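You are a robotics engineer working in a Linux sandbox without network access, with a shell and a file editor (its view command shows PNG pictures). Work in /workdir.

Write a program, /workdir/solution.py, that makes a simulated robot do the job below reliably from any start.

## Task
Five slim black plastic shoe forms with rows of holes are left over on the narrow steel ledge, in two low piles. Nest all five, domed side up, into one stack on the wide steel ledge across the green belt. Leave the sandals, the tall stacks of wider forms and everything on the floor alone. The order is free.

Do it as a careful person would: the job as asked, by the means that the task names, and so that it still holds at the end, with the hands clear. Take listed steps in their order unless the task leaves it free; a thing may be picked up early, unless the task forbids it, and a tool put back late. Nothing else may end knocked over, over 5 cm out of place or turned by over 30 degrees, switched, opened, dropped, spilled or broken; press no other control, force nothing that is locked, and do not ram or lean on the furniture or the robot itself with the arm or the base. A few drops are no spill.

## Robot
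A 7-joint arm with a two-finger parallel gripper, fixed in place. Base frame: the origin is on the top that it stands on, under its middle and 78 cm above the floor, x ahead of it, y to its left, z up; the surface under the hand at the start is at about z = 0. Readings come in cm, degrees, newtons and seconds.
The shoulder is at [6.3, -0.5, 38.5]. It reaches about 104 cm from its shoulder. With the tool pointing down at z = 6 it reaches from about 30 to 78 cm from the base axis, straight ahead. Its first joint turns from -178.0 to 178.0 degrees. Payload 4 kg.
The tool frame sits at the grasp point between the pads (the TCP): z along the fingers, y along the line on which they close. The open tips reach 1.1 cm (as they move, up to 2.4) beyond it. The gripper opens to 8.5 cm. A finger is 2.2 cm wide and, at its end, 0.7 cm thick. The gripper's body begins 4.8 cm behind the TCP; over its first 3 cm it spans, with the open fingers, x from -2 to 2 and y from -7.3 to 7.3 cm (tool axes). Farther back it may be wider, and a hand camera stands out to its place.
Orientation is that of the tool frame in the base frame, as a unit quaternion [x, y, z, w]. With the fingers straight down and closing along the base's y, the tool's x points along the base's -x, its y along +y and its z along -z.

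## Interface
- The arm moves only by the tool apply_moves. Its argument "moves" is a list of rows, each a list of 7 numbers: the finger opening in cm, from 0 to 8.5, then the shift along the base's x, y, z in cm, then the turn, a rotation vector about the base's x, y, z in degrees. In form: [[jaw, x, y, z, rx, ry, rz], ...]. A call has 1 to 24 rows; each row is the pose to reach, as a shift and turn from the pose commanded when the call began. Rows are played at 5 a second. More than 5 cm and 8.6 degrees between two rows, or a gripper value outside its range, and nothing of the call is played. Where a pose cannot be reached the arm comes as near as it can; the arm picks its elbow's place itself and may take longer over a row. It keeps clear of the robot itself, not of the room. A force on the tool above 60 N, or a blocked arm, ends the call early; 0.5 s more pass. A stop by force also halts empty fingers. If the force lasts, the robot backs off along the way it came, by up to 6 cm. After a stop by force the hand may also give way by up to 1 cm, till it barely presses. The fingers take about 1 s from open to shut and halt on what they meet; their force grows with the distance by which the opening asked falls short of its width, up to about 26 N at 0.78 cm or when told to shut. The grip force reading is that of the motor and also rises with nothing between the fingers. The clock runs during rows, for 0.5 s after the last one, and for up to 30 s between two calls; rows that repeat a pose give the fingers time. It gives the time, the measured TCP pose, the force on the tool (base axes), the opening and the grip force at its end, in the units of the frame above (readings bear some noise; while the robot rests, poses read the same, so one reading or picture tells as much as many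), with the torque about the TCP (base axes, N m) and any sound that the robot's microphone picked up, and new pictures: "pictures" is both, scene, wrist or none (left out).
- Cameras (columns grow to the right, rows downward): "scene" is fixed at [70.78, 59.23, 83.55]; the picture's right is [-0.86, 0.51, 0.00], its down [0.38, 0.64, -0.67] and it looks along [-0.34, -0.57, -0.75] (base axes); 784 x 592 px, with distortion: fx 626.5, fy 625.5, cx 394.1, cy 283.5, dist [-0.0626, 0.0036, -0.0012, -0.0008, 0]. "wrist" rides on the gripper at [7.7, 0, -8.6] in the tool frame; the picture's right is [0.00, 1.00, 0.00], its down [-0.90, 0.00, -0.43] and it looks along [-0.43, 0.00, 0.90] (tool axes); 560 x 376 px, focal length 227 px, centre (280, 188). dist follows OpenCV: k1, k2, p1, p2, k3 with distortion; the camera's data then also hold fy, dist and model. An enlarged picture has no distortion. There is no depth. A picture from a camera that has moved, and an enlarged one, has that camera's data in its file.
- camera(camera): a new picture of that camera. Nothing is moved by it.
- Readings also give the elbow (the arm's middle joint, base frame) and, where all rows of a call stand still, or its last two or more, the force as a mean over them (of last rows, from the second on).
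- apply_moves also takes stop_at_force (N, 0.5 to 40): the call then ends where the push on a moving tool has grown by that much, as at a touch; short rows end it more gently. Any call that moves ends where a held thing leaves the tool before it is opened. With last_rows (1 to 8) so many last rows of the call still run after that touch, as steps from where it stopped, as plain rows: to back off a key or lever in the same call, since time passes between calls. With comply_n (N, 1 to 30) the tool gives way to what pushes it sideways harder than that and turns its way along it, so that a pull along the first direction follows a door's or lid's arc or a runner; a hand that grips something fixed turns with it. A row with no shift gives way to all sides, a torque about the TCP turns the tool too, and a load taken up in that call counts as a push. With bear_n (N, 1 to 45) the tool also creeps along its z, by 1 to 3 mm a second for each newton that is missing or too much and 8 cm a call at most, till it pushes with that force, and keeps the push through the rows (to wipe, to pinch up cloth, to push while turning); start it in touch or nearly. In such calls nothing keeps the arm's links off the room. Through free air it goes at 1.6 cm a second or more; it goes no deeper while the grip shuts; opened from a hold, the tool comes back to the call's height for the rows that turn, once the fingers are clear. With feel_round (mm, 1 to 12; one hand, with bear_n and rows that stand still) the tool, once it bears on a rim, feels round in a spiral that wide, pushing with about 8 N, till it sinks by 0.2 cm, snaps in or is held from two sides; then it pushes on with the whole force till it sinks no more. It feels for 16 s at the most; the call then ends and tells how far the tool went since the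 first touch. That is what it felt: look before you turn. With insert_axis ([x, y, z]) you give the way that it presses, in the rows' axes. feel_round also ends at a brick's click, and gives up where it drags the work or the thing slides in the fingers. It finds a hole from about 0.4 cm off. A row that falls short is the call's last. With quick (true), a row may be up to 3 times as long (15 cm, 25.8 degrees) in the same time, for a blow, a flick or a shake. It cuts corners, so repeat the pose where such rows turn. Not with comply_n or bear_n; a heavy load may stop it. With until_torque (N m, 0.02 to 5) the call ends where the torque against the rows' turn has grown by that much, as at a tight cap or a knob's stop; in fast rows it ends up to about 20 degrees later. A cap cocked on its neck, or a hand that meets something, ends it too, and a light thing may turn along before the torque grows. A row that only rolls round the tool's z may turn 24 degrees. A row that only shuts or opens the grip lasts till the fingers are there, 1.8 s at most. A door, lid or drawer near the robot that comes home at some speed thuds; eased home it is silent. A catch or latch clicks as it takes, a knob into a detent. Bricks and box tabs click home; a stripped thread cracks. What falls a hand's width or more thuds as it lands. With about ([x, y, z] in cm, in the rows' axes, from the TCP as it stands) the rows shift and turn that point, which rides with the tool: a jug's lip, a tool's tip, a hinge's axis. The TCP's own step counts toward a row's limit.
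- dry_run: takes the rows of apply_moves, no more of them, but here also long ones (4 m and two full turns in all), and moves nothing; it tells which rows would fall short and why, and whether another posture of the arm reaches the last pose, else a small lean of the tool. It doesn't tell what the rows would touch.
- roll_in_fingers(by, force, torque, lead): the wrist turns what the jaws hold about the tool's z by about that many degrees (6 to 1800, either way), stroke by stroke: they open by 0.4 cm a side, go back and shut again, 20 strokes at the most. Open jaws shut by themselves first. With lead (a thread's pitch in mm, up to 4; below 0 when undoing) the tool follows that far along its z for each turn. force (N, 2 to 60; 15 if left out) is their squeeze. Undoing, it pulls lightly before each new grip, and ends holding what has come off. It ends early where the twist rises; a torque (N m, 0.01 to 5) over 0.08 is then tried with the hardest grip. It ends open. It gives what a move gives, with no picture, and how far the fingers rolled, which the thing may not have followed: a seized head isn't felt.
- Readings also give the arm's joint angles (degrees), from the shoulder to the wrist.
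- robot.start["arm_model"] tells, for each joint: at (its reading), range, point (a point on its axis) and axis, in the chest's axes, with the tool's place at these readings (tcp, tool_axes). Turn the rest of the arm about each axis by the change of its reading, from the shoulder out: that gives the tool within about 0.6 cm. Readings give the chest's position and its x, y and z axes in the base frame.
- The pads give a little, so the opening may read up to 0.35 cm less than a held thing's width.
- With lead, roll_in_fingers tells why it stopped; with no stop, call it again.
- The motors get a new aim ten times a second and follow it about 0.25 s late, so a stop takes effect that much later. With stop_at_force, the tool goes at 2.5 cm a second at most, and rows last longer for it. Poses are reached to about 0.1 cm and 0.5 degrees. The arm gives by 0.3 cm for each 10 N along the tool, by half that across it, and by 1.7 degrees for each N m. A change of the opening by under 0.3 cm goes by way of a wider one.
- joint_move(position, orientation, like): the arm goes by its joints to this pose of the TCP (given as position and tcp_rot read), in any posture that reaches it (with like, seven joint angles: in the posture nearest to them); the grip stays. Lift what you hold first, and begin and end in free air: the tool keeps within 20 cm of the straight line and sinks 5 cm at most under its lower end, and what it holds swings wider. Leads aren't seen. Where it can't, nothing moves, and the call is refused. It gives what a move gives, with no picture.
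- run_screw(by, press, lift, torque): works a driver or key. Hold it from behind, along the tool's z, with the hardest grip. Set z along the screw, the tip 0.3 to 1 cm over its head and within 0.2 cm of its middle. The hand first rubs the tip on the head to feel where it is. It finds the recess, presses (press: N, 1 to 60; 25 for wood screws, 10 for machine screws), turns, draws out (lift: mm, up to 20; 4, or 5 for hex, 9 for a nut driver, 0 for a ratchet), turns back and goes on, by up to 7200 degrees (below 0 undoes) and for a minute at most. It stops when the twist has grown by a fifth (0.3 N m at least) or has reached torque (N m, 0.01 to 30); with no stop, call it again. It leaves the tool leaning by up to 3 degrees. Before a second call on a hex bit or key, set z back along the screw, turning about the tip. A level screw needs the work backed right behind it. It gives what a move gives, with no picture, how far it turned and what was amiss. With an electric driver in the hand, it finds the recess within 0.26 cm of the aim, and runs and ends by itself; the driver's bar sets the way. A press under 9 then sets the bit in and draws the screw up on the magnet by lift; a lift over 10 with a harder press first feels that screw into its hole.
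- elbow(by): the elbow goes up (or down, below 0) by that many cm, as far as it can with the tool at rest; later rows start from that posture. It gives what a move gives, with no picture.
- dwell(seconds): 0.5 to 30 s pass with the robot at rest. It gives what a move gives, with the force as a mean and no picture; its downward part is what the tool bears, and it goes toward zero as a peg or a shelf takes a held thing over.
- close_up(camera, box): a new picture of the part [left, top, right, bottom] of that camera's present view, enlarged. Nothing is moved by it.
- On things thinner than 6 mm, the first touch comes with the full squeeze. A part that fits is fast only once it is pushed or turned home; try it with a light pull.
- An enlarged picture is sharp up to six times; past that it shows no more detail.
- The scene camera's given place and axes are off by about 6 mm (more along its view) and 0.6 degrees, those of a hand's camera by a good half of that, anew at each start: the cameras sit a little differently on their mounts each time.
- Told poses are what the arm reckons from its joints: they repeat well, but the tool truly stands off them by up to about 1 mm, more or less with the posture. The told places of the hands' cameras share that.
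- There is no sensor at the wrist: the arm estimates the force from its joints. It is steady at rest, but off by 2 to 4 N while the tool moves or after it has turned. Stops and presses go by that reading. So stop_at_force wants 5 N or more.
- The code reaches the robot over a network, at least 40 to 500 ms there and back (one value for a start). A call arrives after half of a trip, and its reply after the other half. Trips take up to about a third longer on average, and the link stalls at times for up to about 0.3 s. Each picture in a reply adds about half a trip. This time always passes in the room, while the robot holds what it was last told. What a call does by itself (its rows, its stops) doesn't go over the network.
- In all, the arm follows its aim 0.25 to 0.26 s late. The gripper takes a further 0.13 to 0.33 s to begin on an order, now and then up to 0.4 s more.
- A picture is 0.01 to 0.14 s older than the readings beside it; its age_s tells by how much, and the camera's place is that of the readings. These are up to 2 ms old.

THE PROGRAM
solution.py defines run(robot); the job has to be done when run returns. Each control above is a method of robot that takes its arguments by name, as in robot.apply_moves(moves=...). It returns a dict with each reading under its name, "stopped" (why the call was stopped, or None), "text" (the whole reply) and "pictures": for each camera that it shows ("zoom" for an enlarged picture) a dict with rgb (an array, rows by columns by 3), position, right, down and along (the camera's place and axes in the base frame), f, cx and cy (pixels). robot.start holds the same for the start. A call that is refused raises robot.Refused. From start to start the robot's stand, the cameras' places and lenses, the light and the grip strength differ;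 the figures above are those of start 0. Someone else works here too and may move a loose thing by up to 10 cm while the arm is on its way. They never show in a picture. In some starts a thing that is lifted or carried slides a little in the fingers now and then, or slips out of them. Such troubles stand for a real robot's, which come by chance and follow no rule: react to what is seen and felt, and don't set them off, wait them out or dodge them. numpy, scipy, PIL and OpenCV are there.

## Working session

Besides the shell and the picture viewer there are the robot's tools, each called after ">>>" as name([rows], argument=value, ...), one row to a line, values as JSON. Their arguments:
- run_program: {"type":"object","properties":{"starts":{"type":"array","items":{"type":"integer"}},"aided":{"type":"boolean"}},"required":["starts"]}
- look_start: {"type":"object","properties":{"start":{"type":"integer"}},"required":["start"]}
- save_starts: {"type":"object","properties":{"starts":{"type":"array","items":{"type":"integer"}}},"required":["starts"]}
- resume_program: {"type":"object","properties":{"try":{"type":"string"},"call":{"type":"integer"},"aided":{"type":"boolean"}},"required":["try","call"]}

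Start 0 reads:
clock: 0.0
position: [37.6, 28.01, 29.46]
tcp_rot: [0.001, 1.0, 0.001, 0.0]
contact_force: [0.0, 0.0, 0.0]
ft_torque: [0.0, 0.0, 0.0]
gripper_width: 8.53
finger_force: 0.1
joint angles: [32.7, 22.7, -11.9, 100.5, 5.4, 57.2, 133.3]
elbow: [19.9, 8.29, 77.32]
chest position: [0.0, -0.02, 38.47]
chest axes: [[1.0, -0.0002, 0.0], [0.0002, 1.0, 0.0], [0.0, 0.0, 1.0]]
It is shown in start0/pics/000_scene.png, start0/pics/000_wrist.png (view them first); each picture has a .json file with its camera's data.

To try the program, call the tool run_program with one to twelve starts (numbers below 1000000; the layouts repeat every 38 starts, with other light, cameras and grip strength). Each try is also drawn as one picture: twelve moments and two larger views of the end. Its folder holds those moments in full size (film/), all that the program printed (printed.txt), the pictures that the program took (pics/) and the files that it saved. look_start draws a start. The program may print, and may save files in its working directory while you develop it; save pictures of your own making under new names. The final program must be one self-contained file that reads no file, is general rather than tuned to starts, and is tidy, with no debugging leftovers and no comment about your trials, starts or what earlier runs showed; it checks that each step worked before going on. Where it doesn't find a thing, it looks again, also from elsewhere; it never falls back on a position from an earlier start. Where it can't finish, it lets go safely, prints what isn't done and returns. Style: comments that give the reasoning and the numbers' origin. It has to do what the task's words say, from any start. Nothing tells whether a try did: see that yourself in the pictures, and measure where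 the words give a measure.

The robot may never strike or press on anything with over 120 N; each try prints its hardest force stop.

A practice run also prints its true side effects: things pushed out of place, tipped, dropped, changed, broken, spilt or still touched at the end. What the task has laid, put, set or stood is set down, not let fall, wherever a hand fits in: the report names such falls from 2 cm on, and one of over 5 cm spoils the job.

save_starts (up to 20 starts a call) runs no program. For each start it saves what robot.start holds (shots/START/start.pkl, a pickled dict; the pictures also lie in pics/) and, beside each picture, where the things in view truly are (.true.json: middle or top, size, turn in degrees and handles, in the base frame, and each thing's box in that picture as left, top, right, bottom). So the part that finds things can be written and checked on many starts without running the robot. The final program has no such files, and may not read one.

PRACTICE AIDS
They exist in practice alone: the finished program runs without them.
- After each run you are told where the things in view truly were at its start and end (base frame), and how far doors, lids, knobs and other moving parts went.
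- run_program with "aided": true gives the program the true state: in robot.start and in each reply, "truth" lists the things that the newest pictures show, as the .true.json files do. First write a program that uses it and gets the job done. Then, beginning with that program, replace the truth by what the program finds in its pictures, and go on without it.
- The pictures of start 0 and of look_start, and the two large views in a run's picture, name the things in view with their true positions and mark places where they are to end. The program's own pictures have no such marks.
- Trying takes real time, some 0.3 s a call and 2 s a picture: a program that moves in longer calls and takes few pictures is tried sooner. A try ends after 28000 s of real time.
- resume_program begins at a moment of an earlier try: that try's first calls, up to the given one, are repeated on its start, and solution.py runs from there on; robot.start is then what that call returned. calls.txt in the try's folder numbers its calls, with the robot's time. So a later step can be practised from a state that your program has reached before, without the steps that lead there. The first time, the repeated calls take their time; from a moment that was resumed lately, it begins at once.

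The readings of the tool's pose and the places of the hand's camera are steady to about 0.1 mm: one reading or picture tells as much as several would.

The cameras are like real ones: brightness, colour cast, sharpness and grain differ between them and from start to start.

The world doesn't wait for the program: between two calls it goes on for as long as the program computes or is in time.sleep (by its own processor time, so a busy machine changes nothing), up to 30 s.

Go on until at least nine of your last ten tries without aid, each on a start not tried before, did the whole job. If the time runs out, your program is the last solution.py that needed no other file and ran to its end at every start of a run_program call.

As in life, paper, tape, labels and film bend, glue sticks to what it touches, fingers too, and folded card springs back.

```bash
cd /workdir; ls -laR . | head -50; cat start0/pics/*.json; nproc; free -g; python3 -V; pip list 2>/dev/null | head -80
```

```text
.:
total 16
drwxr-xr-x  4 agent agent 4096 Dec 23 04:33 .
drwxr-xr-x 22 root  root  4096 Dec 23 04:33 ..
drwxr-xr-x  2 agent agent 4096 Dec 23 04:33 pics
drwxr-xr-x  3 agent agent 4096 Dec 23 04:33 start0

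./pics:
total 8
drwxr-xr-x 2 agent agent 4096 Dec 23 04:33 .
drwxr-xr-x 4 agent agent 4096 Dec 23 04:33 ..

./start0:
total 12
drwxr-xr-x 3 agent agent 4096 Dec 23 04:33 .
drwxr-xr-x 4 agent agent 4096 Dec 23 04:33 ..
drwxr-xr-x 2 agent agent 4096 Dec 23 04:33 pics

./start0/pics:
total 924
drwxr-xr-x 2 agent agent   4096 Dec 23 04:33 .
drwxr-xr-x 3 agent agent   4096 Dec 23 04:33 ..
-rw-r--r-- 1 agent agent    275 Jan  1  1970 000_scene.json
-rw-r--r-- 1 agent agent 632496 Jan  1  1970 000_scene.png
-rw-r--r-- 1 agent agent    191 Jan  1  1970 000_wrist.json
-rw-r--r-- 1 agent agent 292279 Jan  1  1970 000_wrist.png
{"position": [70.78, 59.23, 83.55], "right": [-0.8595, 0.5111, 0.0], "down": [0.3815, 0.6414, -0.6656], "along": [-0.3402, -0.5721, -0.7463], "f": 626.5, "cx": 394.1, "cy": 283.5, "fy": 625.5, "dist": [-0.0626, 0.0036, -0.0012, -0.0008, 0], "model": "radial", "age_s": 0.092}{"position": [29.95, 28.01, 38.04], "right": [0.0015, 1.0, 0.001], "down": [0.9022, -0.0018, 0.4313], "along": [0.4313, 0.0003, -0.9022], "f": 227.1, "cx": 280.0, "cy": 188.0, "age_s": 0.048}2
               total        used        free      shared  buff/cache   available
Mem:               3           0           3           0           0           3
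Swap:              0           0           0
Python 3.13.15
```

View /workdir/start0/pics/000_scene.png

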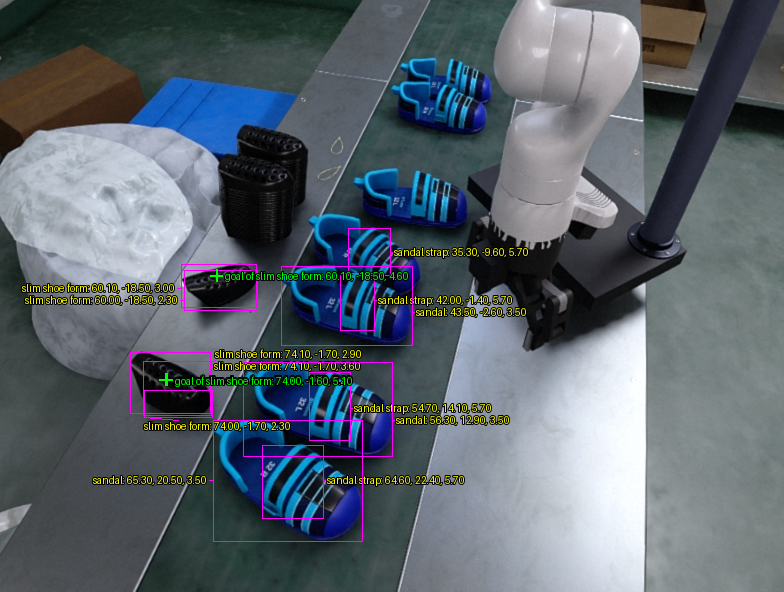

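View /workdir/start0/pics/000_wrist.png

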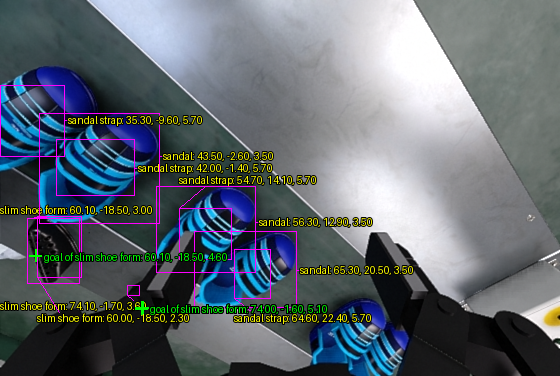

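>>> save_starts(starts=[0,1,2,3,4,5,6,7,8,9,10,11,12,13,14,15,16,17,18,19])

```text
shots/0: start.pkl, pics/000_scene.true.json, pics/000_wrist.true.json
shots/1: start.pkl, pics/000_scene.true.json, pics/000_wrist.true.json
shots/2: start.pkl, pics/000_scene.true.json, pics/000_wrist.true.json
shots/3: start.pkl, pics/000_scene.true.json, pics/000_wrist.true.json
shots/4: start.pkl, pics/000_scene.true.json, pics/000_wrist.true.json
shots/5: start.pkl, pics/000_scene.true.json, pics/000_wrist.true.json
shots/6: start.pkl, pics/000_scene.true.json, pics/000_wrist.true.json
shots/7: start.pkl, pics/000_scene.true.json, pics/000_wrist.true.json
shots/8: start.pkl, pics/000_scene.true.json, pics/000_wrist.true.json
shots/9: start.pkl, pics/000_scene.true.json, pics/000_wrist.true.json
shots/10: start.pkl, pics/000_scene.true.json, pics/000_wrist.true.json
shots/11: start.pkl, pics/000_scene.true.json, pics/000_wrist.true.json
shots/12: start.pkl, pics/000_scene.true.json, pics/000_wrist.true.json
shots/13: start.pkl, pics/000_scene.true.json, pics/000_wrist.true.json
shots/14: start.pkl, pics/000_scene.true.json, pics/000_wrist.true.json
shots/15: start.pkl, pics/000_scene.true.json, pics/000_wrist.true.json
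shots/16: start.pkl, pics/000_scene.true.json, pics/000_wrist.true.json
shots/17: start.pkl, pics/000_scene.true.json, pics/000_wrist.true.json
shots/18: start.pkl, pics/000_scene.true.json, pics/000_wrist.true.json
shots/19: start.pkl, pics/000_scene.true.json, pics/000_wrist.true.json
```

>>> save_starts(starts=[20,21,22,23,24,25,26,27,28,29,30,31,32,33,34,35,36,37,38,39])

```text
shots/20: start.pkl, pics/000_scene.true.json, pics/000_wrist.true.json
shots/21: start.pkl, pics/000_scene.true.json, pics/000_wrist.true.json
shots/22: start.pkl, pics/000_scene.true.json, pics/000_wrist.true.json
shots/23: start.pkl, pics/000_scene.true.json, pics/000_wrist.true.json
shots/24: start.pkl, pics/000_scene.true.json, pics/000_wrist.true.json
shots/25: start.pkl, pics/000_scene.true.json, pics/000_wrist.true.json
shots/26: start.pkl, pics/000_scene.true.json, pics/000_wrist.true.json
shots/27: start.pkl, pics/000_scene.true.json, pics/000_wrist.true.json
shots/28: start.pkl, pics/000_scene.true.json, pics/000_wrist.true.json
shots/29: start.pkl, pics/000_scene.true.json, pics/000_wrist.true.json
shots/30: start.pkl, pics/000_scene.true.json, pics/000_wrist.true.json
shots/31: start.pkl, pics/000_scene.true.json, pics/000_wrist.true.json
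shots/32: start.pkl, pics/000_scene.true.json, pics/000_wrist.true.json
shots/33: start.pkl, pics/000_scene.true.json, pics/000_wrist.true.json
shots/34: start.pkl, pics/000_scene.true.json, pics/000_wrist.true.json
shots/35: start.pkl, pics/000_scene.true.json, pics/000_wrist.true.json
shots/36: start.pkl, pics/000_scene.true.json, pics/000_wrist.true.json
shots/37: start.pkl, pics/000_scene.true.json, pics/000_wrist.true.json
shots/38: start.pkl, pics/000_scene.true.json, pics/000_wrist.true.json
shots/39: start.pkl, pics/000_scene.true.json, pics/000_wrist.true.json
```

```bash
cd /workdir; cat > /tmp/a.py <<'E'
import json,pickle,numpy as np
d=pickle.load(open('shots/0/start.pkl','rb'))
for k,v in d.items():
    if k=='pictures':
        for c,p in v.items(): print(c,{a:(b.shape if a=='rgb' else b) for a,b in p.items()})
    else: print(k,':',v)
for s in range(40):
    t=json.load(open(f'shots/{s}/pics/000_scene.true.json'))
    d=pickle.load(open(f'shots/{s}/start.pkl','rb'))
    print(s,d['position'],d['pictures']['scene']['position'], d['pictures']['scene']['f'])
    for x in t['things']:
        if 'sandal' not in x['name']: print('    ',x['name'],x['centre'],x['size'],x['yaw'],x['tilt'],x['foot_top_z'])
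E
python3 /tmp/a.py
```

```text
stopped : None
text : clock: 0.0
position: [37.6, 28.01, 29.46]
tcp_rot: [0.001, 1.0, 0.001, 0.0]
contact_force: [0.0, 0.0, 0.0]
ft_torque: [0.0, 0.0, 0.0]
gripper_width: 8.53
finger_force: 0.1
joint angles: [32.7, 22.7, -11.9, 100.5, 5.4, 57.2, 133.3]
elbow: [19.9, 8.29, 77.32]
chest position: [0.0, -0.02, 38.47]
chest axes: [[1.0, -0.0002, 0.0], [0.0002, 1.0, 0.0], [0.0, 0.0, 1.0]]
clock : 0.0
position : [37.6, 28.01, 29.46]
tcp_rot : [0.001, 1.0, 0.001, 0.0]
contact_force : [0.0, 0.0, 0.0]
ft_torque : [0.0, 0.0, 0.0]
gripper_width : 8.53
finger_force : 0.1
joint angles : [32.7, 22.7, -11.9, 100.5, 5.4, 57.2, 133.3]
elbow : [19.9, 8.29, 77.32]
chest position : [0.0, -0.02, 38.47]
chest axes : [[1.0, -0.0002, 0.0], [0.0002, 1.0, 0.0], [0.0, 0.0, 1.0]]
scene {'position': array([70.78, 59.23, 83.55]), 'right': array([-0.8595,  0.5111,  0.    ]), 'down': array([ 0.3815,  0.6414, -0.6656]), 'along': array([-0.3402, -0.5721, -0.7463]), 'f': 626.5, 'cx': 394.1, 'cy': 283.5, 'fy': 625.5, 'dist': array([-0.0626,  0.0036, -0.0012, -0.0008,  0.    ]), 'model': 'radial', 'age_s': 0.092, 'rgb': (592, 784, 3)}
wrist {'position': array([29.95, 28.01, 38.04]), 'right': array([0.0015, 1.    , 0.001 ]), 'down': array([ 0.9022, -0.0018,  0.4313]), 'along': array([ 4.313e-01,  3.000e-04, -9.022e-01]), 'f': 227.1, 'cx': 280.0, 'cy': 188.0, 'age_s': 0.048, 'rgb': (376, 560, 3)}
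arm_model : {'at': [32.75, 22.73, -11.88, 100.52, 5.4, 57.24, 133.25], 'range': [[-175.0, 175.0], [-126.0, 126.0], [-175.0, 175.0], [2.0, 145.0], [-175.0, 175.0], [-117.0, 117.0], [-175.0, 175.0]], 'point': [[6.0, 0.0, -12.83], [6.29, -0.45, 0.0], [13.47, 3.41, 19.41], [19.87, 8.27, 38.86], [31.47, 21.48, 27.65], [37.58, 27.98, 21.93], [37.57, 28.01, 5.19]], 'axis': [[0.0, 0.0, 1.0], [-0.5409, 0.8411, 0.0], [-0.325, -0.209, -0.9223], [-0.689, 0.7204, 0.0796], [-0.5776, -0.6121, 0.5401], [-0.7272, 0.6864, 0.0003], [-0.0006, -0.0011, 1.0]], 'slides': [False, False, False, False, False, False, False], 'tcp': [37.58, 28.03, -9.02], 'tool_axes': [[-1.0, 0.0017, -0.0006], [0.0017, 1.0, 0.0011], [0.0006, 0.0011, -1.0]]}
0 [37.6, 28.01, 29.46] [70.78 59.23 83.55] 626.5
     slim shoe form [74.1, -1.7, 3.6] [7.5, 12.1, 4.7] 33.0 0 [1.2, 5.9]
     slim shoe form [74.1, -1.7, 2.9] [7.5, 12.1, 4.7] 33.0 0 [0.6, 5.3]
     slim shoe form [74.0, -1.7, 2.3] [7.5, 12.1, 4.7] 33.0 0 [0.0, 4.7]
     slim shoe form [60.1, -18.5, 3.0] [7.5, 12.1, 4.7] 92.0 0 [0.6, 5.3]
     slim shoe form [60.0, -18.5, 2.3] [7.5, 12.1, 4.7] 92.0 0 [0.0, 4.7]
1 [20.13, 50.48, 28.2] [42.28 85.28 89.1 ] 569.5
     slim shoe form [42.6, 40.6, 3.6] [7.5, 12.1, 4.7] -147.0 0 [1.2, 5.9]Traceback (most recent call last):
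  File "/tmp/a.py", line 12, in <module>
    if 'sandal' not in x['name']: print('    ',x['name'],x['centre'],x['size'],x['yaw'],x['tilt'],x['foot_top_z'])
                                                         ~^^^^^^^^^^
KeyError: 'centre'
```

```bash
cd /workdir; cat > /tmp/a.py <<'E'
import json,pickle,numpy as np
for s in range(40):
    t=json.load(open(f'shots/{s}/pics/000_scene.true.json'))
    d=pickle.load(open(f'shots/{s}/start.pkl','rb'))
    print(s,d['position'],d['tcp_rot'],d['pictures']['scene']['position'], d['pictures']['scene']['f'], d['pictures']['wrist']['f'])
    o=[]
    for x in t['things']:
        if 'sandal' not in x['name']:
            if 'centre' in x: o.append(f"{x['name'][:4]} {x['centre']} y{x['yaw']:.0f}"+(f" t{x['tilt']}" if x['tilt'] else ''))
            else: o.append(str(x))
    print('    ',' | '.join(o))
E
python3 /tmp/a.py
```

```text
0 [37.6, 28.01, 29.46] [0.001, 1.0, 0.001, 0.0] [70.78 59.23 83.55] 626.5 227.1
     slim [74.1, -1.7, 3.6] y33 | slim [74.1, -1.7, 2.9] y33 | slim [74.0, -1.7, 2.3] y33 | slim [60.1, -18.5, 3.0] y92 | slim [60.0, -18.5, 2.3] y92
1 [20.13, 50.48, 28.2] [0.0, 1.0, 0.0, 0.0] [42.28 85.28 89.1 ] 569.5 227.1
     slim [42.6, 40.6, 3.6] y-147 | {'name': 'wide steel ledge', 'top': [111.4, 30.1, 0.0], 'size': [180.0, 30.0], 'yaw': -135.0} | slim [42.6, 40.6, 2.9] y-147 | slim [42.6, 40.5, 2.3] y-147 | slim [56.6, 57.4, 3.0] y-88 | slim [56.6, 57.4, 2.3] y-88
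2 [51.27, -18.01, 31.97] [0.0, 1.0, 0.0, 0.0] [82.58 70.6  69.63] 631.8 227.1
     slim [77.6, 1.8, 3.6] y33 | {'name': 'wide steel ledge', 'top': [8.8, 12.4, 0.0], 'size': [180.0, 30.0], 'yaw': 45.0} | slim [77.6, 1.9, 2.9] y33 | slim [77.6, 1.9, 2.3] y33 | slim [63.6, -14.9, 3.0] y92 | slim [63.6, -14.9, 2.3] y92 | wide [50.6, -25.2, 14.0] y46 | wide [50.7, -25.3, 13.4] y46 | wide [50.7, -25.4, 12.8] y46 | wide [50.8, -25.4, 12.2] y46 | wide [50.8, -25.5, 11.6] y46 | wide [50.9, -25.5, 11.0] y46 | wide [51.0, -25.6, 10.5] y46 | wide [51.0, -25.7, 9.9] y46 | wide [51.1, -25.7, 9.3] y46 | wide [51.2, -25.8, 8.7] y46
3 [39.46, 37.36, 31.56] [0.0, 1.0, 0.0, 0.0] [ -0.83 -34.43  83.46] 663.3 227.1
     slim [74.1, -1.7, 3.6] y33 | slim [74.1, -1.7, 2.9] y33 | slim [74.0, -1.7, 2.3] y33 | slim [60.1, -18.5, 3.0] y92 | slim [60.0, -18.5, 2.3] y92
4 [33.31, 40.19, 30.82] [0.0, 1.0, 0.0, -0.001] [ 93.55 -30.87  73.54] 657.5 227.1
     slim [42.6, 40.6, 3.6] y-147 | {'name': 'wide steel ledge', 'top': [111.4, 30.1, 0.0], 'size': [180.0, 30.0], 'yaw': -135.0} | slim [42.6, 40.6, 2.9] y-147 | slim [42.6, 40.5, 2.3] y-147 | slim [56.6, 57.3, 3.0] y-88 | slim [56.6, 57.3, 2.3] y-88
5 [41.02, 17.22, 29.93] [0.0, 1.0, 0.0, 0.0] [ 61.85 -76.46 102.61] 772.6 227.1
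     slim [77.6, 1.8, 3.6] y33 | {'name': 'wide steel ledge', 'top': [8.8, 12.4, 0.0], 'size': [180.0, 30.0], 'yaw': 45.0} | slim [77.6, 1.9, 2.9] y33 | slim [77.6, 1.9, 2.3] y33 | slim [63.6, -14.9, 3.0] y92 | slim [63.6, -14.9, 2.3] y92
6 [51.25, -16.17, 34.41] [0.0, 1.0, 0.0, 0.001] [ 4.5  54.75 83.69] 588.0 227.1
     slim [74.1, -1.7, 3.6] y33 | slim [74.1, -1.7, 2.9] y33 | slim [74.0, -1.6, 2.3] y33 | slim [60.1, -18.5, 3.0] y92 | slim [60.0, -18.5, 2.3] y92 | wide [47.1, -28.8, 14.0] y46 | wide [47.1, -28.8, 13.4] y46 | wide [47.2, -28.9, 12.8] y46 | wide [47.2, -28.9, 12.2] y46 | wide [47.3, -29.0, 11.6] y46 | wide [47.4, -29.0, 11.0] y46 | wide [47.4, -29.1, 10.5] y46 | wide [47.5, -29.2, 9.9] y46 | wide [47.6, -29.3, 9.3] y46 | wide [47.7, -29.3, 8.7] y46 | wide [47.7, -29.4, 8.1] y46
7 [23.96, 41.89, 26.25] [0.0, 1.0, 0.0, 0.0] [ 69.53 -37.6   71.02] 655.0 227.1
     slim [42.6, 40.6, 3.6] y-147 | slim [42.6, 40.6, 2.9] y-147 | slim [42.6, 40.5, 2.3] y-147 | slim [56.6, 57.4, 3.0] y-88 | slim [56.6, 57.4, 2.3] y-88
8 [32.1, 33.18, 29.57] [0.0, 1.0, 0.0, 0.0] [33.48 59.71 90.32] 623.8 227.1
     slim [77.6, 1.8, 3.6] y33 | slim [77.6, 1.9, 2.9] y33 | slim [77.6, 1.9, 2.3] y33 | slim [63.6, -14.9, 3.0] y92 | slim [63.6, -14.9, 2.3] y92
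9 [33.97, -30.07, 34.25] [0.0, 1.0, 0.0, 0.0] [ 96.95 -24.98  75.65] 576.8 227.1
     slim [74.1, -1.7, 3.6] y33 | {'name': 'wide steel ledge', 'top': [5.3, 8.8, 0.0], 'size': [180.0, 30.0], 'yaw': 45.0} | slim [74.1, -1.7, 2.9] y33 | slim [74.0, -1.7, 2.3] y33 | slim [60.1, -18.5, 3.0] y92 | slim [60.0, -18.5, 2.3] y92 | wide [40.8, -36.4, 13.4] y45 | wide [40.8, -36.5, 12.8] y45 | wide [40.9, -36.5, 12.2] y45 | wide [47.1, -28.8, 14.0] y46 | wide [41.0, -36.6, 11.6] y45 | wide [47.1, -28.8, 13.4] y46 | wide [41.0, -36.6, 11.1] y45 | wide [47.2, -28.9, 12.8] y46 | wide [41.1, -36.7, 10.5] y45 | wide [47.2, -28.9, 12.2] y46
10 [41.01, 20.81, 27.07] [0.0, 1.0, 0.0, 0.0] [19.12 80.43 74.94] 612.4 227.1
     slim [42.6, 40.6, 3.6] y-147 | {'name': 'wide steel ledge', 'top': [111.4, 30.1, 0.0], 'size': [180.0, 30.0], 'yaw': -135.0} | slim [42.6, 40.6, 2.9] y-147 | slim [42.6, 40.5, 2.3] y-147 | slim [56.6, 57.4, 3.0] y-88 | slim [56.6, 57.4, 2.3] y-88
11 [42.81, 33.49, 23.85] [0.0, 1.0, 0.0, 0.0] [116.9   31.37  62.73] 744.8 227.1
     slim [77.6, 1.8, 3.6] y33 | {'name': 'wide steel ledge', 'top': [8.8, 12.4, 0.0], 'size': [180.0, 30.0], 'yaw': 45.0} | slim [77.6, 1.9, 2.9] y33 | slim [77.6, 1.9, 2.3] y33 | slim [63.6, -14.9, 3.0] y92 | slim [63.6, -14.9, 2.3] y92
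12 [53.67, -8.6, 29.98] [-0.001, 1.0, 0.0, 0.0] [ 19.09 -65.45  61.76] 762.1 227.1
     slim [74.1, -1.7, 3.6] y33 | slim [74.1, -1.7, 2.9] y33 | slim [74.0, -1.6, 2.3] y33 | slim [60.1, -18.5, 3.0] y92 | slim [60.0, -18.5, 2.3] y92 | wide [47.1, -28.8, 14.0] y46 | wide [47.1, -28.8, 13.4] y46 | wide [47.2, -28.9, 12.8] y46 | wide [47.2, -28.9, 12.2] y46 | wide [47.3, -29.0, 11.6] y46 | wide [47.4, -29.0, 11.0] y46 | wide [47.4, -29.1, 10.5] y46 | wide [47.5, -29.2, 9.9] y46 | wide [47.6, -29.3, 9.3] y46 | wide [47.7, -29.3, 8.7] y46
13 [46.7, 27.73, 34.4] [-0.001, 1.0, 0.001, 0.0] [132.62  27.9   64.74] 688.7 227.1
     slim [42.6, 40.6, 3.6] y-147 | {'name': 'wide steel ledge', 'top': [111.4, 30.1, 0.0], 'size': [180.0, 30.0], 'yaw': -135.0} | slim [42.6, 40.6, 2.9] y-147 | slim [42.6, 40.5, 2.3] y-147 | slim [56.6, 57.4, 3.0] y-88 | slim [56.6, 57.4, 2.3] y-88
14 [51.9, 24.44, 32.75] [0.001, 1.0, 0.0, 0.0] [ 96.87 -23.04  79.73] 576.9 227.1
     slim [77.6, 1.8, 3.6] y33 | {'name': 'wide steel ledge', 'top': [8.8, 12.4, 0.0], 'size': [180.0, 30.0], 'yaw': 45.0} | slim [77.6, 1.9, 2.9] y33 | slim [77.6, 1.9, 2.3] y33 | slim [63.6, -14.9, 3.0] y92 | slim [63.6, -14.9, 2.3] y92
15 [41.04, -31.82, 24.43] [0.0, 1.0, 0.0, 0.0] [101.4    3.61  79.01] 653.5 227.1
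     slim [74.1, -1.7, 3.6] y33 | {'name': 'wide steel ledge', 'top': [5.3, 8.8, 0.0], 'size': [180.0, 30.0], 'yaw': 45.0} | slim [74.1, -1.7, 2.9] y33 | slim [74.0, -1.7, 2.3] y33 | slim [60.1, -18.5, 3.0] y92 | slim [60.0, -18.5, 2.3] y92 | wide [40.8, -36.4, 13.4] y45 | wide [47.1, -28.8, 14.0] y46 | wide [40.8, -36.5, 12.8] y45 | wide [47.1, -28.8, 13.4] y46 | wide [40.9, -36.5, 12.2] y45 | wide [47.2, -28.9, 12.8] y46 | wide [41.0, -36.6, 11.6] y45 | wide [47.2, -28.9, 12.2] y46 | wide [41.0, -36.6, 11.1] y45 | wide [47.3, -29.0, 11.6] y46
16 [7.13, 45.36, 34.37] [-0.002, 1.0, -0.001, 0.0] [109.68  63.23  85.65] 730.6 227.1
     slim [42.6, 40.6, 3.6] y-147 | slim [42.6, 40.6, 2.9] y-147 | slim [42.6, 40.5, 2.3] y-147 | slim [56.6, 57.3, 3.0] y-88 | slim [56.6, 57.3, 2.3] y-88
17 [51.37, -17.58, 34.39] [-0.001, 1.0, 0.0, 0.0] [43.53 65.91 86.53] 661.1 227.1
     slim [77.6, 1.8, 3.6] y33 | slim [77.6, 1.9, 2.9] y33 | slim [77.6, 1.9, 2.3] y33 | slim [63.6, -14.9, 3.0] y92 | slim [63.6, -14.9, 2.3] y92 | wide [50.6, -25.2, 14.0] y46 | wide [50.7, -25.3, 13.4] y46 | wide [50.7, -25.4, 12.8] y46 | wide [50.8, -25.4, 12.2] y46 | wide [50.8, -25.5, 11.6] y46 | wide [50.9, -25.5, 11.0] y46 | wide [51.0, -25.6, 10.5] y46 | wide [51.0, -25.7, 9.9] y46 | wide [51.1, -25.7, 9.3] y46 | wide [51.2, -25.8, 8.7] y46 | wide [44.3, -32.9, 13.4] y45
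18 [38.9, -35.22, 27.18] [0.001, 1.0, 0.0, 0.0] [99.59 79.01 93.29] 772.6 227.1
     slim [74.1, -1.7, 3.6] y33 | {'name': 'wide steel ledge', 'top': [5.3, 8.8, 0.0], 'size': [180.0, 30.0], 'yaw': 45.0} | slim [74.1, -1.7, 2.9] y33 | slim [74.0, -1.7, 2.3] y33 | slim [60.1, -18.5, 3.0] y92 | slim [60.0, -18.5, 2.3] y92 | wide [40.8, -36.4, 13.4] y45 | wide [40.8, -36.5, 12.8] y45 | wide [40.9, -36.5, 12.2] y45 | wide [41.0, -36.6, 11.6] y45 | wide [41.0, -36.6, 11.1] y45 | wide [47.1, -28.8, 14.0] y46 | wide [41.1, -36.7, 10.5] y45 | wide [47.1, -28.8, 13.4] y46 | wide [41.2, -36.8, 9.9] y45 | wide [47.2, -28.9, 12.8] y46
19 [12.14, 44.26, 28.18] [0.0, 1.0, 0.001, 0.0] [102.74  49.1   91.48] 743.2 227.1
     slim [42.6, 40.6, 3.6] y-147 | slim [42.6, 40.6, 2.9] y-147 | slim [42.6, 40.5, 2.3] y-147 | slim [56.6, 57.4, 3.0] y-88 | slim [56.6, 57.4, 2.3] y-88
20 [41.9, -35.25, 28.58] [0.0, 1.0, 0.0, 0.0] [ 69.07 -53.97  75.35] 602.4 227.1
     slim [77.6, 1.8, 3.6] y33 | {'name': 'wide steel ledge', 'top': [8.8, 12.4, 0.0], 'size': [180.0, 30.0], 'yaw': 45.0} | slim [77.6, 1.9, 2.9] y33 | slim [77.6, 1.9, 2.3] y33 | slim [63.6, -14.9, 3.0] y92 | slim [63.6, -14.9, 2.3] y92 | wide [44.3, -32.9, 13.4] y45 | wide [44.4, -33.0, 12.8] y45 | wide [44.4, -33.0, 12.2] y45 | wide [44.5, -33.1, 11.6] y45 | wide [44.5, -33.1, 11.1] y45 | wide [44.6, -33.2, 10.5] y45 | wide [44.7, -33.3, 9.9] y45 | wide [44.7, -33.3, 9.3] y45 | wide [50.6, -25.2, 14.0] y46 | wide [44.8, -33.4, 8.7] y45
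21 [54.38, 0.65, 30.06] [0.0, 1.0, 0.001, 0.002] [ 3.04 74.73 61.58] 772.6 227.1
     slim [74.1, -1.7, 3.6] y33 | slim [74.1, -1.7, 2.9] y33 | slim [74.0, -1.7, 2.3] y33 | slim [60.1, -18.5, 3.0] y92 | slim [60.0, -18.5, 2.3] y92 | wide [47.1, -28.8, 14.0] y46 | wide [47.1, -28.8, 13.4] y46 | wide [47.2, -28.9, 12.8] y46 | wide [47.2, -28.9, 12.2] y46 | wide [47.3, -29.0, 11.6] y46
22 [23.84, 48.03, 25.85] [0.0, 1.0, 0.0, 0.0] [ 80.38 -28.96  77.47] 618.3 227.1
     slim [42.6, 40.6, 3.6] y-147 | {'name': 'wide steel ledge', 'top': [111.4, 30.1, 0.0], 'size': [180.0, 30.0], 'yaw': -135.0} | slim [42.6, 40.6, 2.9] y-147 | slim [42.6, 40.5, 2.3] y-147 | slim [56.6, 57.4, 3.0] y-88 | slim [56.6, 57.4, 2.3] y-88
23 [39.7, 37.16, 34.28] [-0.001, 1.0, 0.001, -0.001] [ 63.22 -47.02  81.37] 557.2 227.1
     slim [77.6, 1.8, 3.6] y33 | {'name': 'wide steel ledge', 'top': [8.8, 12.4, 0.0], 'size': [180.0, 30.0], 'yaw': 45.0} | slim [77.6, 1.9, 2.9] y33 | slim [77.6, 1.9, 2.3] y33 | slim [63.6, -14.9, 3.0] y92 | slim [63.6, -14.9, 2.3] y92
24 [43.7, -32.28, 25.52] [0.0, 1.0, 0.0, 0.0] [75.27 41.69 89.85] 632.8 227.1
     slim [74.1, -1.7, 3.6] y33 | slim [74.1, -1.7, 2.9] y33 | slim [74.0, -1.7, 2.3] y33 | slim [60.1, -18.5, 3.0] y92 | slim [60.0, -18.5, 2.3] y92 | wide [47.1, -28.8, 14.0] y46 | wide [47.1, -28.8, 13.4] y46 | wide [40.8, -36.4, 13.4] y45 | wide [47.2, -28.9, 12.8] y46 | wide [40.8, -36.5, 12.8] y45 | wide [47.2, -28.9, 12.2] y46 | wide [40.9, -36.5, 12.2] y45 | wide [47.3, -29.0, 11.6] y46 | wide [41.0, -36.6, 11.6] y45 | wide [47.4, -29.1, 11.0] y46 | wide [41.0, -36.6, 11.1] y45
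25 [16.51, 41.67, 24.19] [0.0, 1.0, 0.0, 0.0] [125.46  50.24  67.  ] 700.0 227.1
     slim [42.6, 40.6, 3.6] y-147 | slim [42.6, 40.6, 2.9] y-147 | slim [42.6, 40.5, 2.3] y-147 | slim [56.6, 57.4, 3.0] y-88 | slim [56.6, 57.4, 2.3] y-88
26 [50.32, 7.02, 29.05] [0.0, 1.0, 0.0, 0.0] [103.93  -0.54  81.55] 618.0 227.1
     slim [77.6, 1.8, 3.6] y33 | slim [77.6, 1.9, 2.9] y33 | slim [77.6, 1.9, 2.3] y33 | slim [63.6, -14.9, 3.0] y92 | slim [63.6, -14.9, 2.3] y92 | wide [50.6, -25.2, 14.0] y46 | wide [50.7, -25.3, 13.4] y46 | wide [50.7, -25.4, 12.8] y46 | wide [50.8, -25.4, 12.2] y46
27 [48.03, 25.42, 31.31] [0.0, 1.0, 0.0, 0.0] [96.51 47.5  74.04] 682.2 227.1
     slim [74.1, -1.7, 3.6] y33 | {'name': 'wide steel ledge', 'top': [5.3, 8.8, 0.0], 'size': [180.0, 30.0], 'yaw': 45.0} | slim [74.1, -1.7, 2.9] y33 | slim [74.0, -1.7, 2.3] y33 | slim [60.1, -18.5, 3.0] y92 | slim [60.0, -18.5, 2.3] y92
28 [12.88, 44.12, 29.22] [0.0, 1.0, 0.0, 0.0] [126.29  35.91  70.29] 680.2 227.1
     slim [42.6, 40.6, 3.6] y-147 | slim [42.6, 40.6, 2.9] y-147 | slim [42.6, 40.5, 2.3] y-147 | slim [56.6, 57.3, 3.0] y-88 | slim [56.6, 57.3, 2.3] y-88
29 [39.25, 29.41, 30.52] [0.0, 1.0, 0.0, 0.0] [ 85.17 -44.    73.04] 581.5 227.1
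     slim [77.6, 1.8, 3.6] y33 | {'name': 'wide steel ledge', 'top': [8.8, 12.4, 0.0], 'size': [180.0, 30.0], 'yaw': 45.0} | slim [77.6, 1.9, 2.9] y33 | slim [77.6, 1.9, 2.3] y33 | slim [63.6, -14.9, 3.0] y92 | slim [63.6, -14.9, 2.3] y92
30 [50.46, 23.67, 27.93] [0.001, 1.0, 0.0, 0.0] [121.11  16.14 111.41] 772.6 227.1
     slim [74.1, -1.7, 3.6] y33 | {'name': 'wide steel ledge', 'top': [5.3, 8.8, 0.0], 'size': [180.0, 30.0], 'yaw': 45.0} | slim [74.1, -1.7, 2.9] y33 | slim [74.0, -1.7, 2.3] y33 | slim [60.1, -18.5, 3.0] y92 | slim [60.0, -18.5, 2.3] y92
31 [21.56, 43.27, 29.49] [0.0, 1.0, 0.0, 0.0] [86.51 90.7  72.34] 668.5 227.1
     slim [42.6, 40.6, 3.6] y-147 | slim [42.6, 40.6, 2.9] y-147 | slim [42.6, 40.5, 2.3] y-147 | slim [56.6, 57.4, 3.0] y-88 | slim [56.6, 57.4, 2.3] y-88
32 [29.77, 31.22, 27.85] [0.0, 1.0, 0.0, 0.0] [54.77 76.94 74.86] 662.8 227.1
     slim [77.6, 1.8, 3.6] y33 | {'name': 'wide steel ledge', 'top': [8.8, 12.4, 0.0], 'size': [180.0, 30.0], 'yaw': 45.0} | slim [77.6, 1.9, 2.9] y33 | slim [77.6, 1.9, 2.3] y33 | slim [63.6, -14.9, 3.0] y92 | slim [63.6, -14.9, 2.3] y92
33 [54.31, -2.12, 23.83] [0.0, 1.0, 0.0, 0.0] [95.96 65.4  87.49] 683.1 227.1
     slim [42.6, 40.6, 3.6] y-147 | slim [42.6, 40.6, 2.9] y-147 | slim [42.6, 40.5, 2.3] y-147 | slim [56.6, 57.4, 3.0] y-88 | slim [56.6, 57.4, 2.3] y-88
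34 [50.0, -11.53, 31.63] [0.0, 1.0, 0.0, 0.0] [82.   61.62 79.  ] 633.4 227.1
     slim [77.6, 1.8, 3.6] y33 | {'name': 'wide steel ledge', 'top': [8.8, 12.4, 0.0], 'size': [180.0, 30.0], 'yaw': 45.0} | slim [77.6, 1.9, 2.9] y33 | slim [77.6, 1.9, 2.3] y33 | slim [63.6, -14.9, 3.0] y92 | slim [63.6, -14.9, 2.3] y92 | wide [50.6, -25.2, 14.0] y46 | wide [50.7, -25.3, 13.4] y46 | wide [50.7, -25.4, 12.8] y46 | wide [50.8, -25.4, 12.2] y46 | wide [50.8, -25.5, 11.6] y46 | wide [50.9, -25.5, 11.0] y46 | wide [51.0, -25.6, 10.5] y46 | wide [51.0, -25.7, 9.9] y46 | wide [51.1, -25.7, 9.3] y46 | wide [51.2, -25.8, 8.7] y46
35 [48.03, -1.39, 31.4] [0.0, 1.0, 0.0, 0.001] [107.08  63.53  81.27] 741.8 227.1
     slim [42.6, 40.6, 3.6] y-147 | {'name': 'wide steel ledge', 'top': [111.4, 30.1, 0.0], 'size': [180.0, 30.0], 'yaw': -135.0} | slim [42.6, 40.6, 2.9] y-147 | slim [42.6, 40.5, 2.3] y-147 | slim [56.6, 57.3, 3.0] y-88 | slim [56.6, 57.3, 2.3] y-88
36 [57.28, -3.16, 24.46] [0.0, 1.0, 0.0, 0.0] [88.9  40.72 87.66] 689.5 227.1
     slim [77.6, 1.8, 3.6] y33 | {'name': 'wide steel ledge', 'top': [8.8, 12.4, 0.0], 'size': [180.0, 30.0], 'yaw': 45.0} | slim [77.6, 1.9, 2.9] y33 | slim [77.6, 1.9, 2.3] y33 | slim [63.6, -14.9, 3.0] y92 | slim [63.6, -14.9, 2.3] y92 | wide [50.6, -25.2, 14.0] y46 | wide [50.7, -25.3, 13.4] y46 | wide [50.7, -25.4, 12.8] y46 | wide [50.8, -25.4, 12.2] y46 | wide [50.8, -25.5, 11.6] y46 | wide [50.9, -25.5, 11.0] y46 | wide [51.0, -25.6, 10.5] y46
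37 [52.41, 14.53, 27.93] [0.0, 1.0, 0.001, 0.0] [112.96 -11.26  67.98] 638.3 227.1
     slim [77.6, 1.8, 3.6] y33 | {'name': 'wide steel ledge', 'top': [8.8, 12.4, 0.0], 'size': [180.0, 30.0], 'yaw': 45.0} | slim [77.6, 1.9, 2.9] y33 | slim [77.6, 1.9, 2.3] y33 | slim [63.6, -14.9, 3.0] y92 | slim [63.6, -14.9, 2.3] y92 | wide [50.6, -25.2, 14.0] y46 | wide [50.7, -25.3, 13.4] y46
38 [45.09, 26.72, 25.09] [0.0, 1.0, 0.0, 0.0] [ 80.66 -45.02  76.41] 572.9 227.1
     slim [74.1, -1.7, 3.6] y33 | slim [74.1, -1.7, 2.9] y33 | slim [74.0, -1.7, 2.3] y33 | slim [60.1, -18.5, 3.0] y92 | slim [60.0, -18.5, 2.3] y92
39 [51.65, 16.97, 32.57] [0.0, 1.0, 0.001, 0.0] [100.14  75.56  78.02] 692.4 227.1
     slim [42.6, 40.6, 3.6] y-147 | {'name': 'wide steel ledge', 'top': [111.4, 30.1, 0.0], 'size': [180.0, 30.0], 'yaw': -135.0} | slim [42.6, 40.6, 2.9] y-147 | slim [42.6, 40.5, 2.3] y-147 | slim [56.6, 57.4, 3.0] y-88 | slim [56.6, 57.4, 2.3] y-88
```

```bash
cd /workdir; mkdir -p /tmp/v; cat > /tmp/m.py <<'E'
import pickle,numpy as np,cv2
for k in range(4):
    ims=[]
    for s in range(k*10,k*10+9):
        d=pickle.load(open(f'shots/{s}/start.pkl','rb'))
        im=cv2.resize(d['pictures']['scene']['rgb'][...,::-1].copy(),(588,444),interpolation=cv2.INTER_AREA)
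        cv2.putText(im,str(s),(5,25),0,0.9,(0,255,255),2)
        ims.append(im)
    cv2.imwrite(f'/tmp/v/m{k}.png',np.vstack([np.hstack(ims[i*3:i*3+3]) for i in range(3)]))
E
python3 /tmp/m.py
```

```text
(no output)
```

View /tmp/v/m0.png

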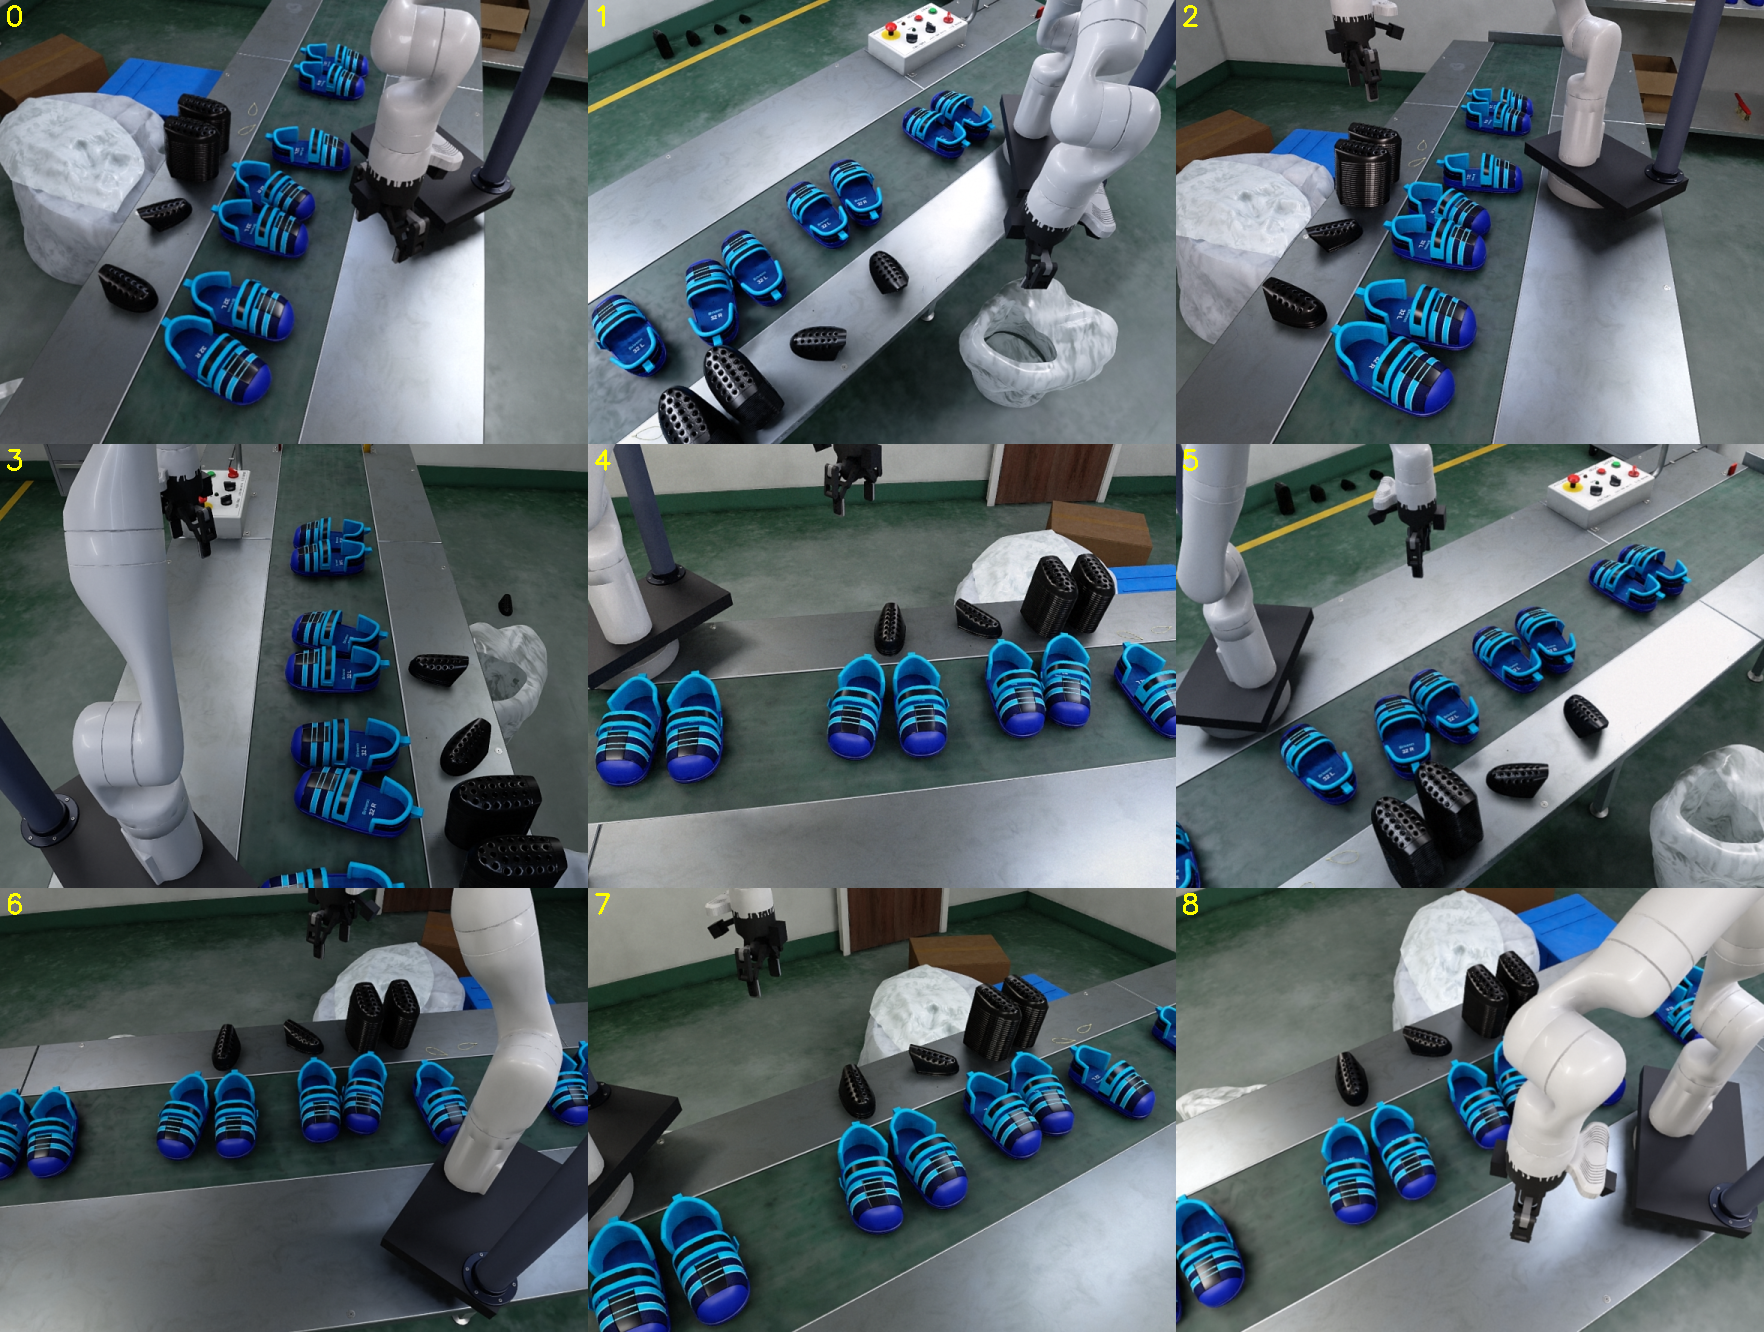

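View /tmp/v/m1.png

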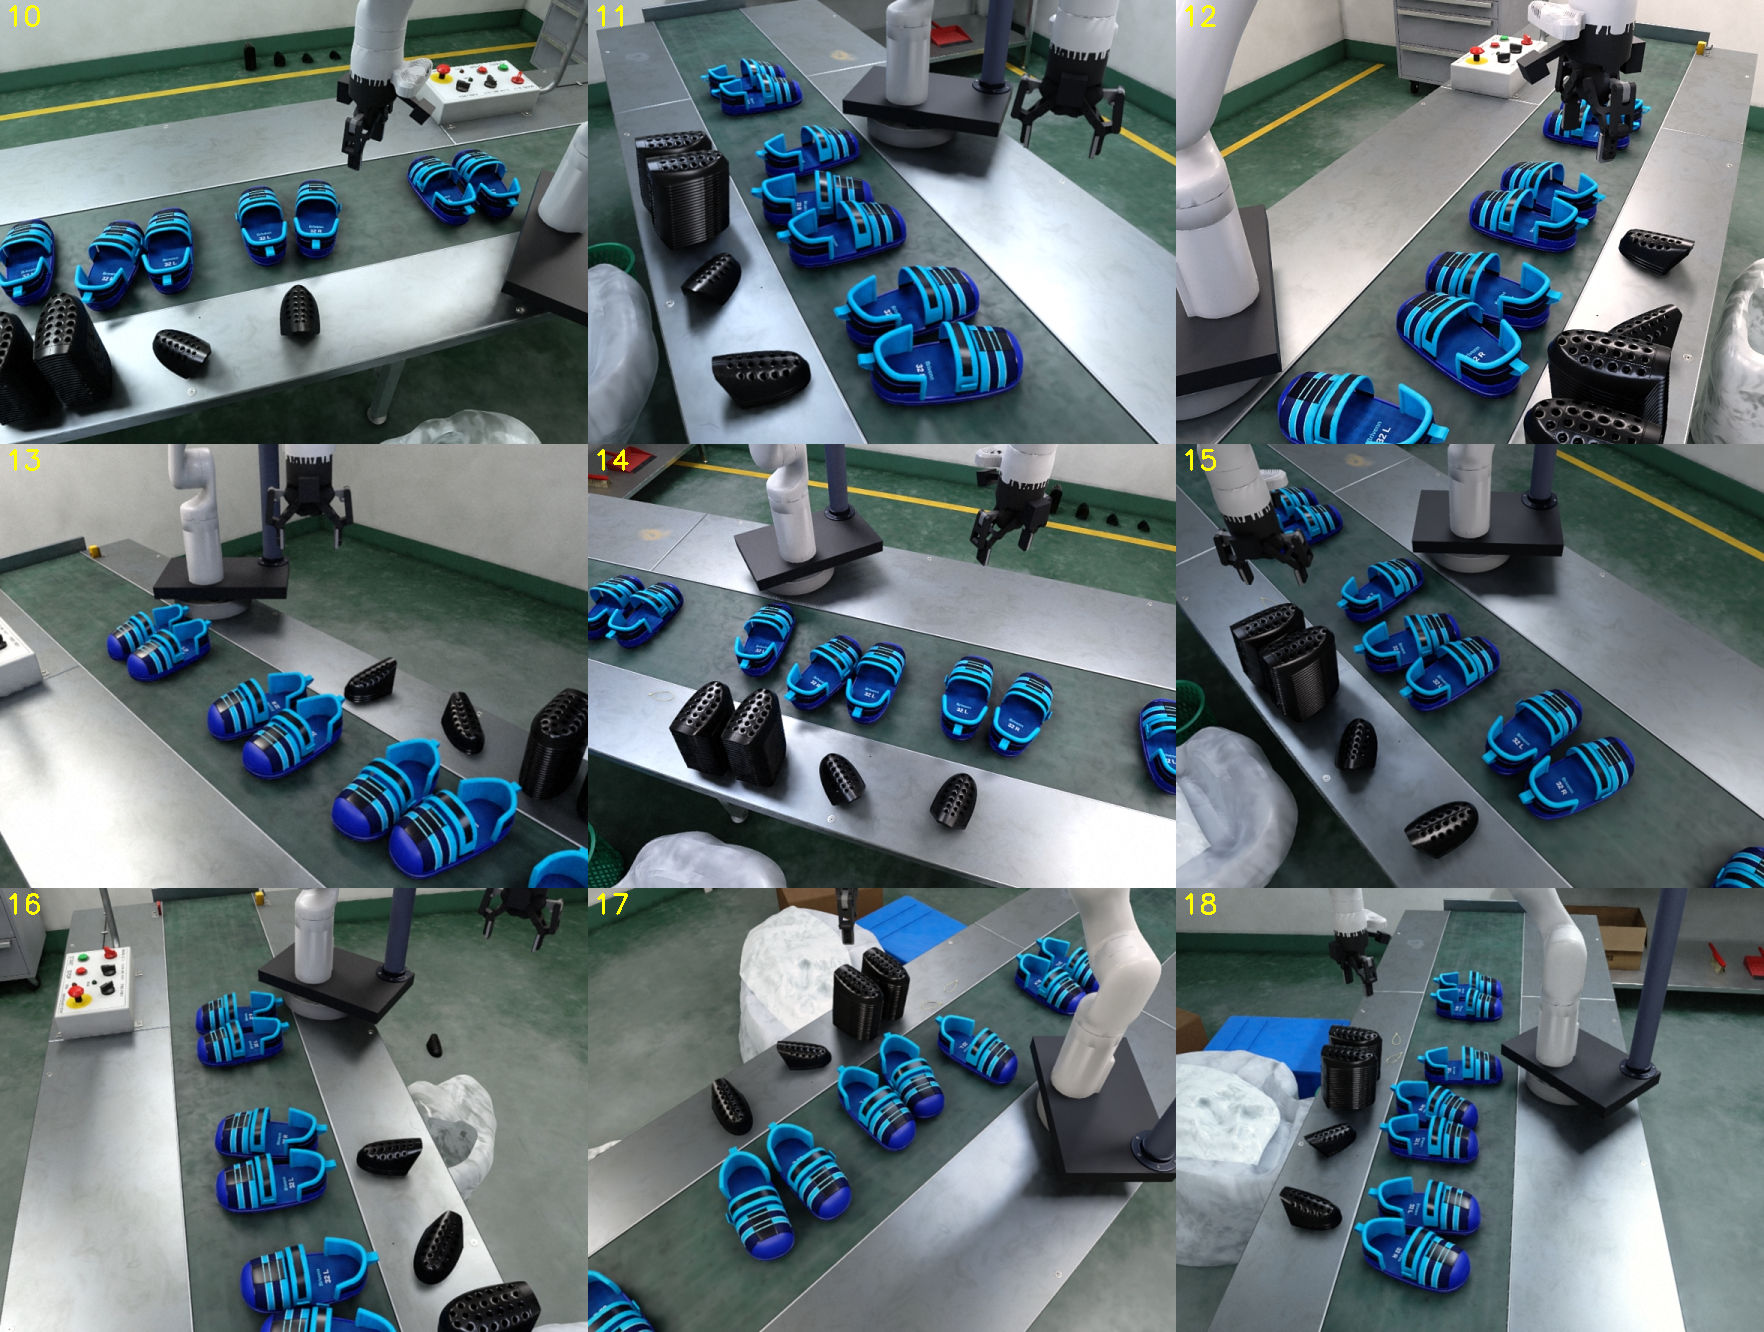

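```bash
cd /workdir; cat > /tmp/m.py <<'E'
import pickle,numpy as np,cv2,json
ims=[]
for s in range(0,24):
    d=pickle.load(open(f'shots/{s}/start.pkl','rb'))
    t=json.load(open(f'shots/{s}/pics/000_scene.true.json'))
    b=[x['box'] for x in t['things'] if x['name'].startswith('slim')][0]
    cx,cy=(b[0]+b[2])//2,(b[1]+b[3])//2
    im=d['pictures']['scene']['rgb'][...,::-1]
    im=cv2.getRectSubPix(np.ascontiguousarray(im),(100,100),(cx,cy))
    im=(255*(im/255.)**0.6).astype(np.uint8)
    im=cv2.resize(im,(300,300),interpolation=cv2.INTER_CUBIC)
    cv2.putText(im,str(s),(5,25),0,0.9,(0,255,255),2)
    ims.append(im)
cv2.imwrite(f'/tmp/v/c.png',np.vstack([np.hstack(ims[i*6:i*6+6]) for i in range(4)]))
E
python3 /tmp/m.py
```

```text
(no output)
```

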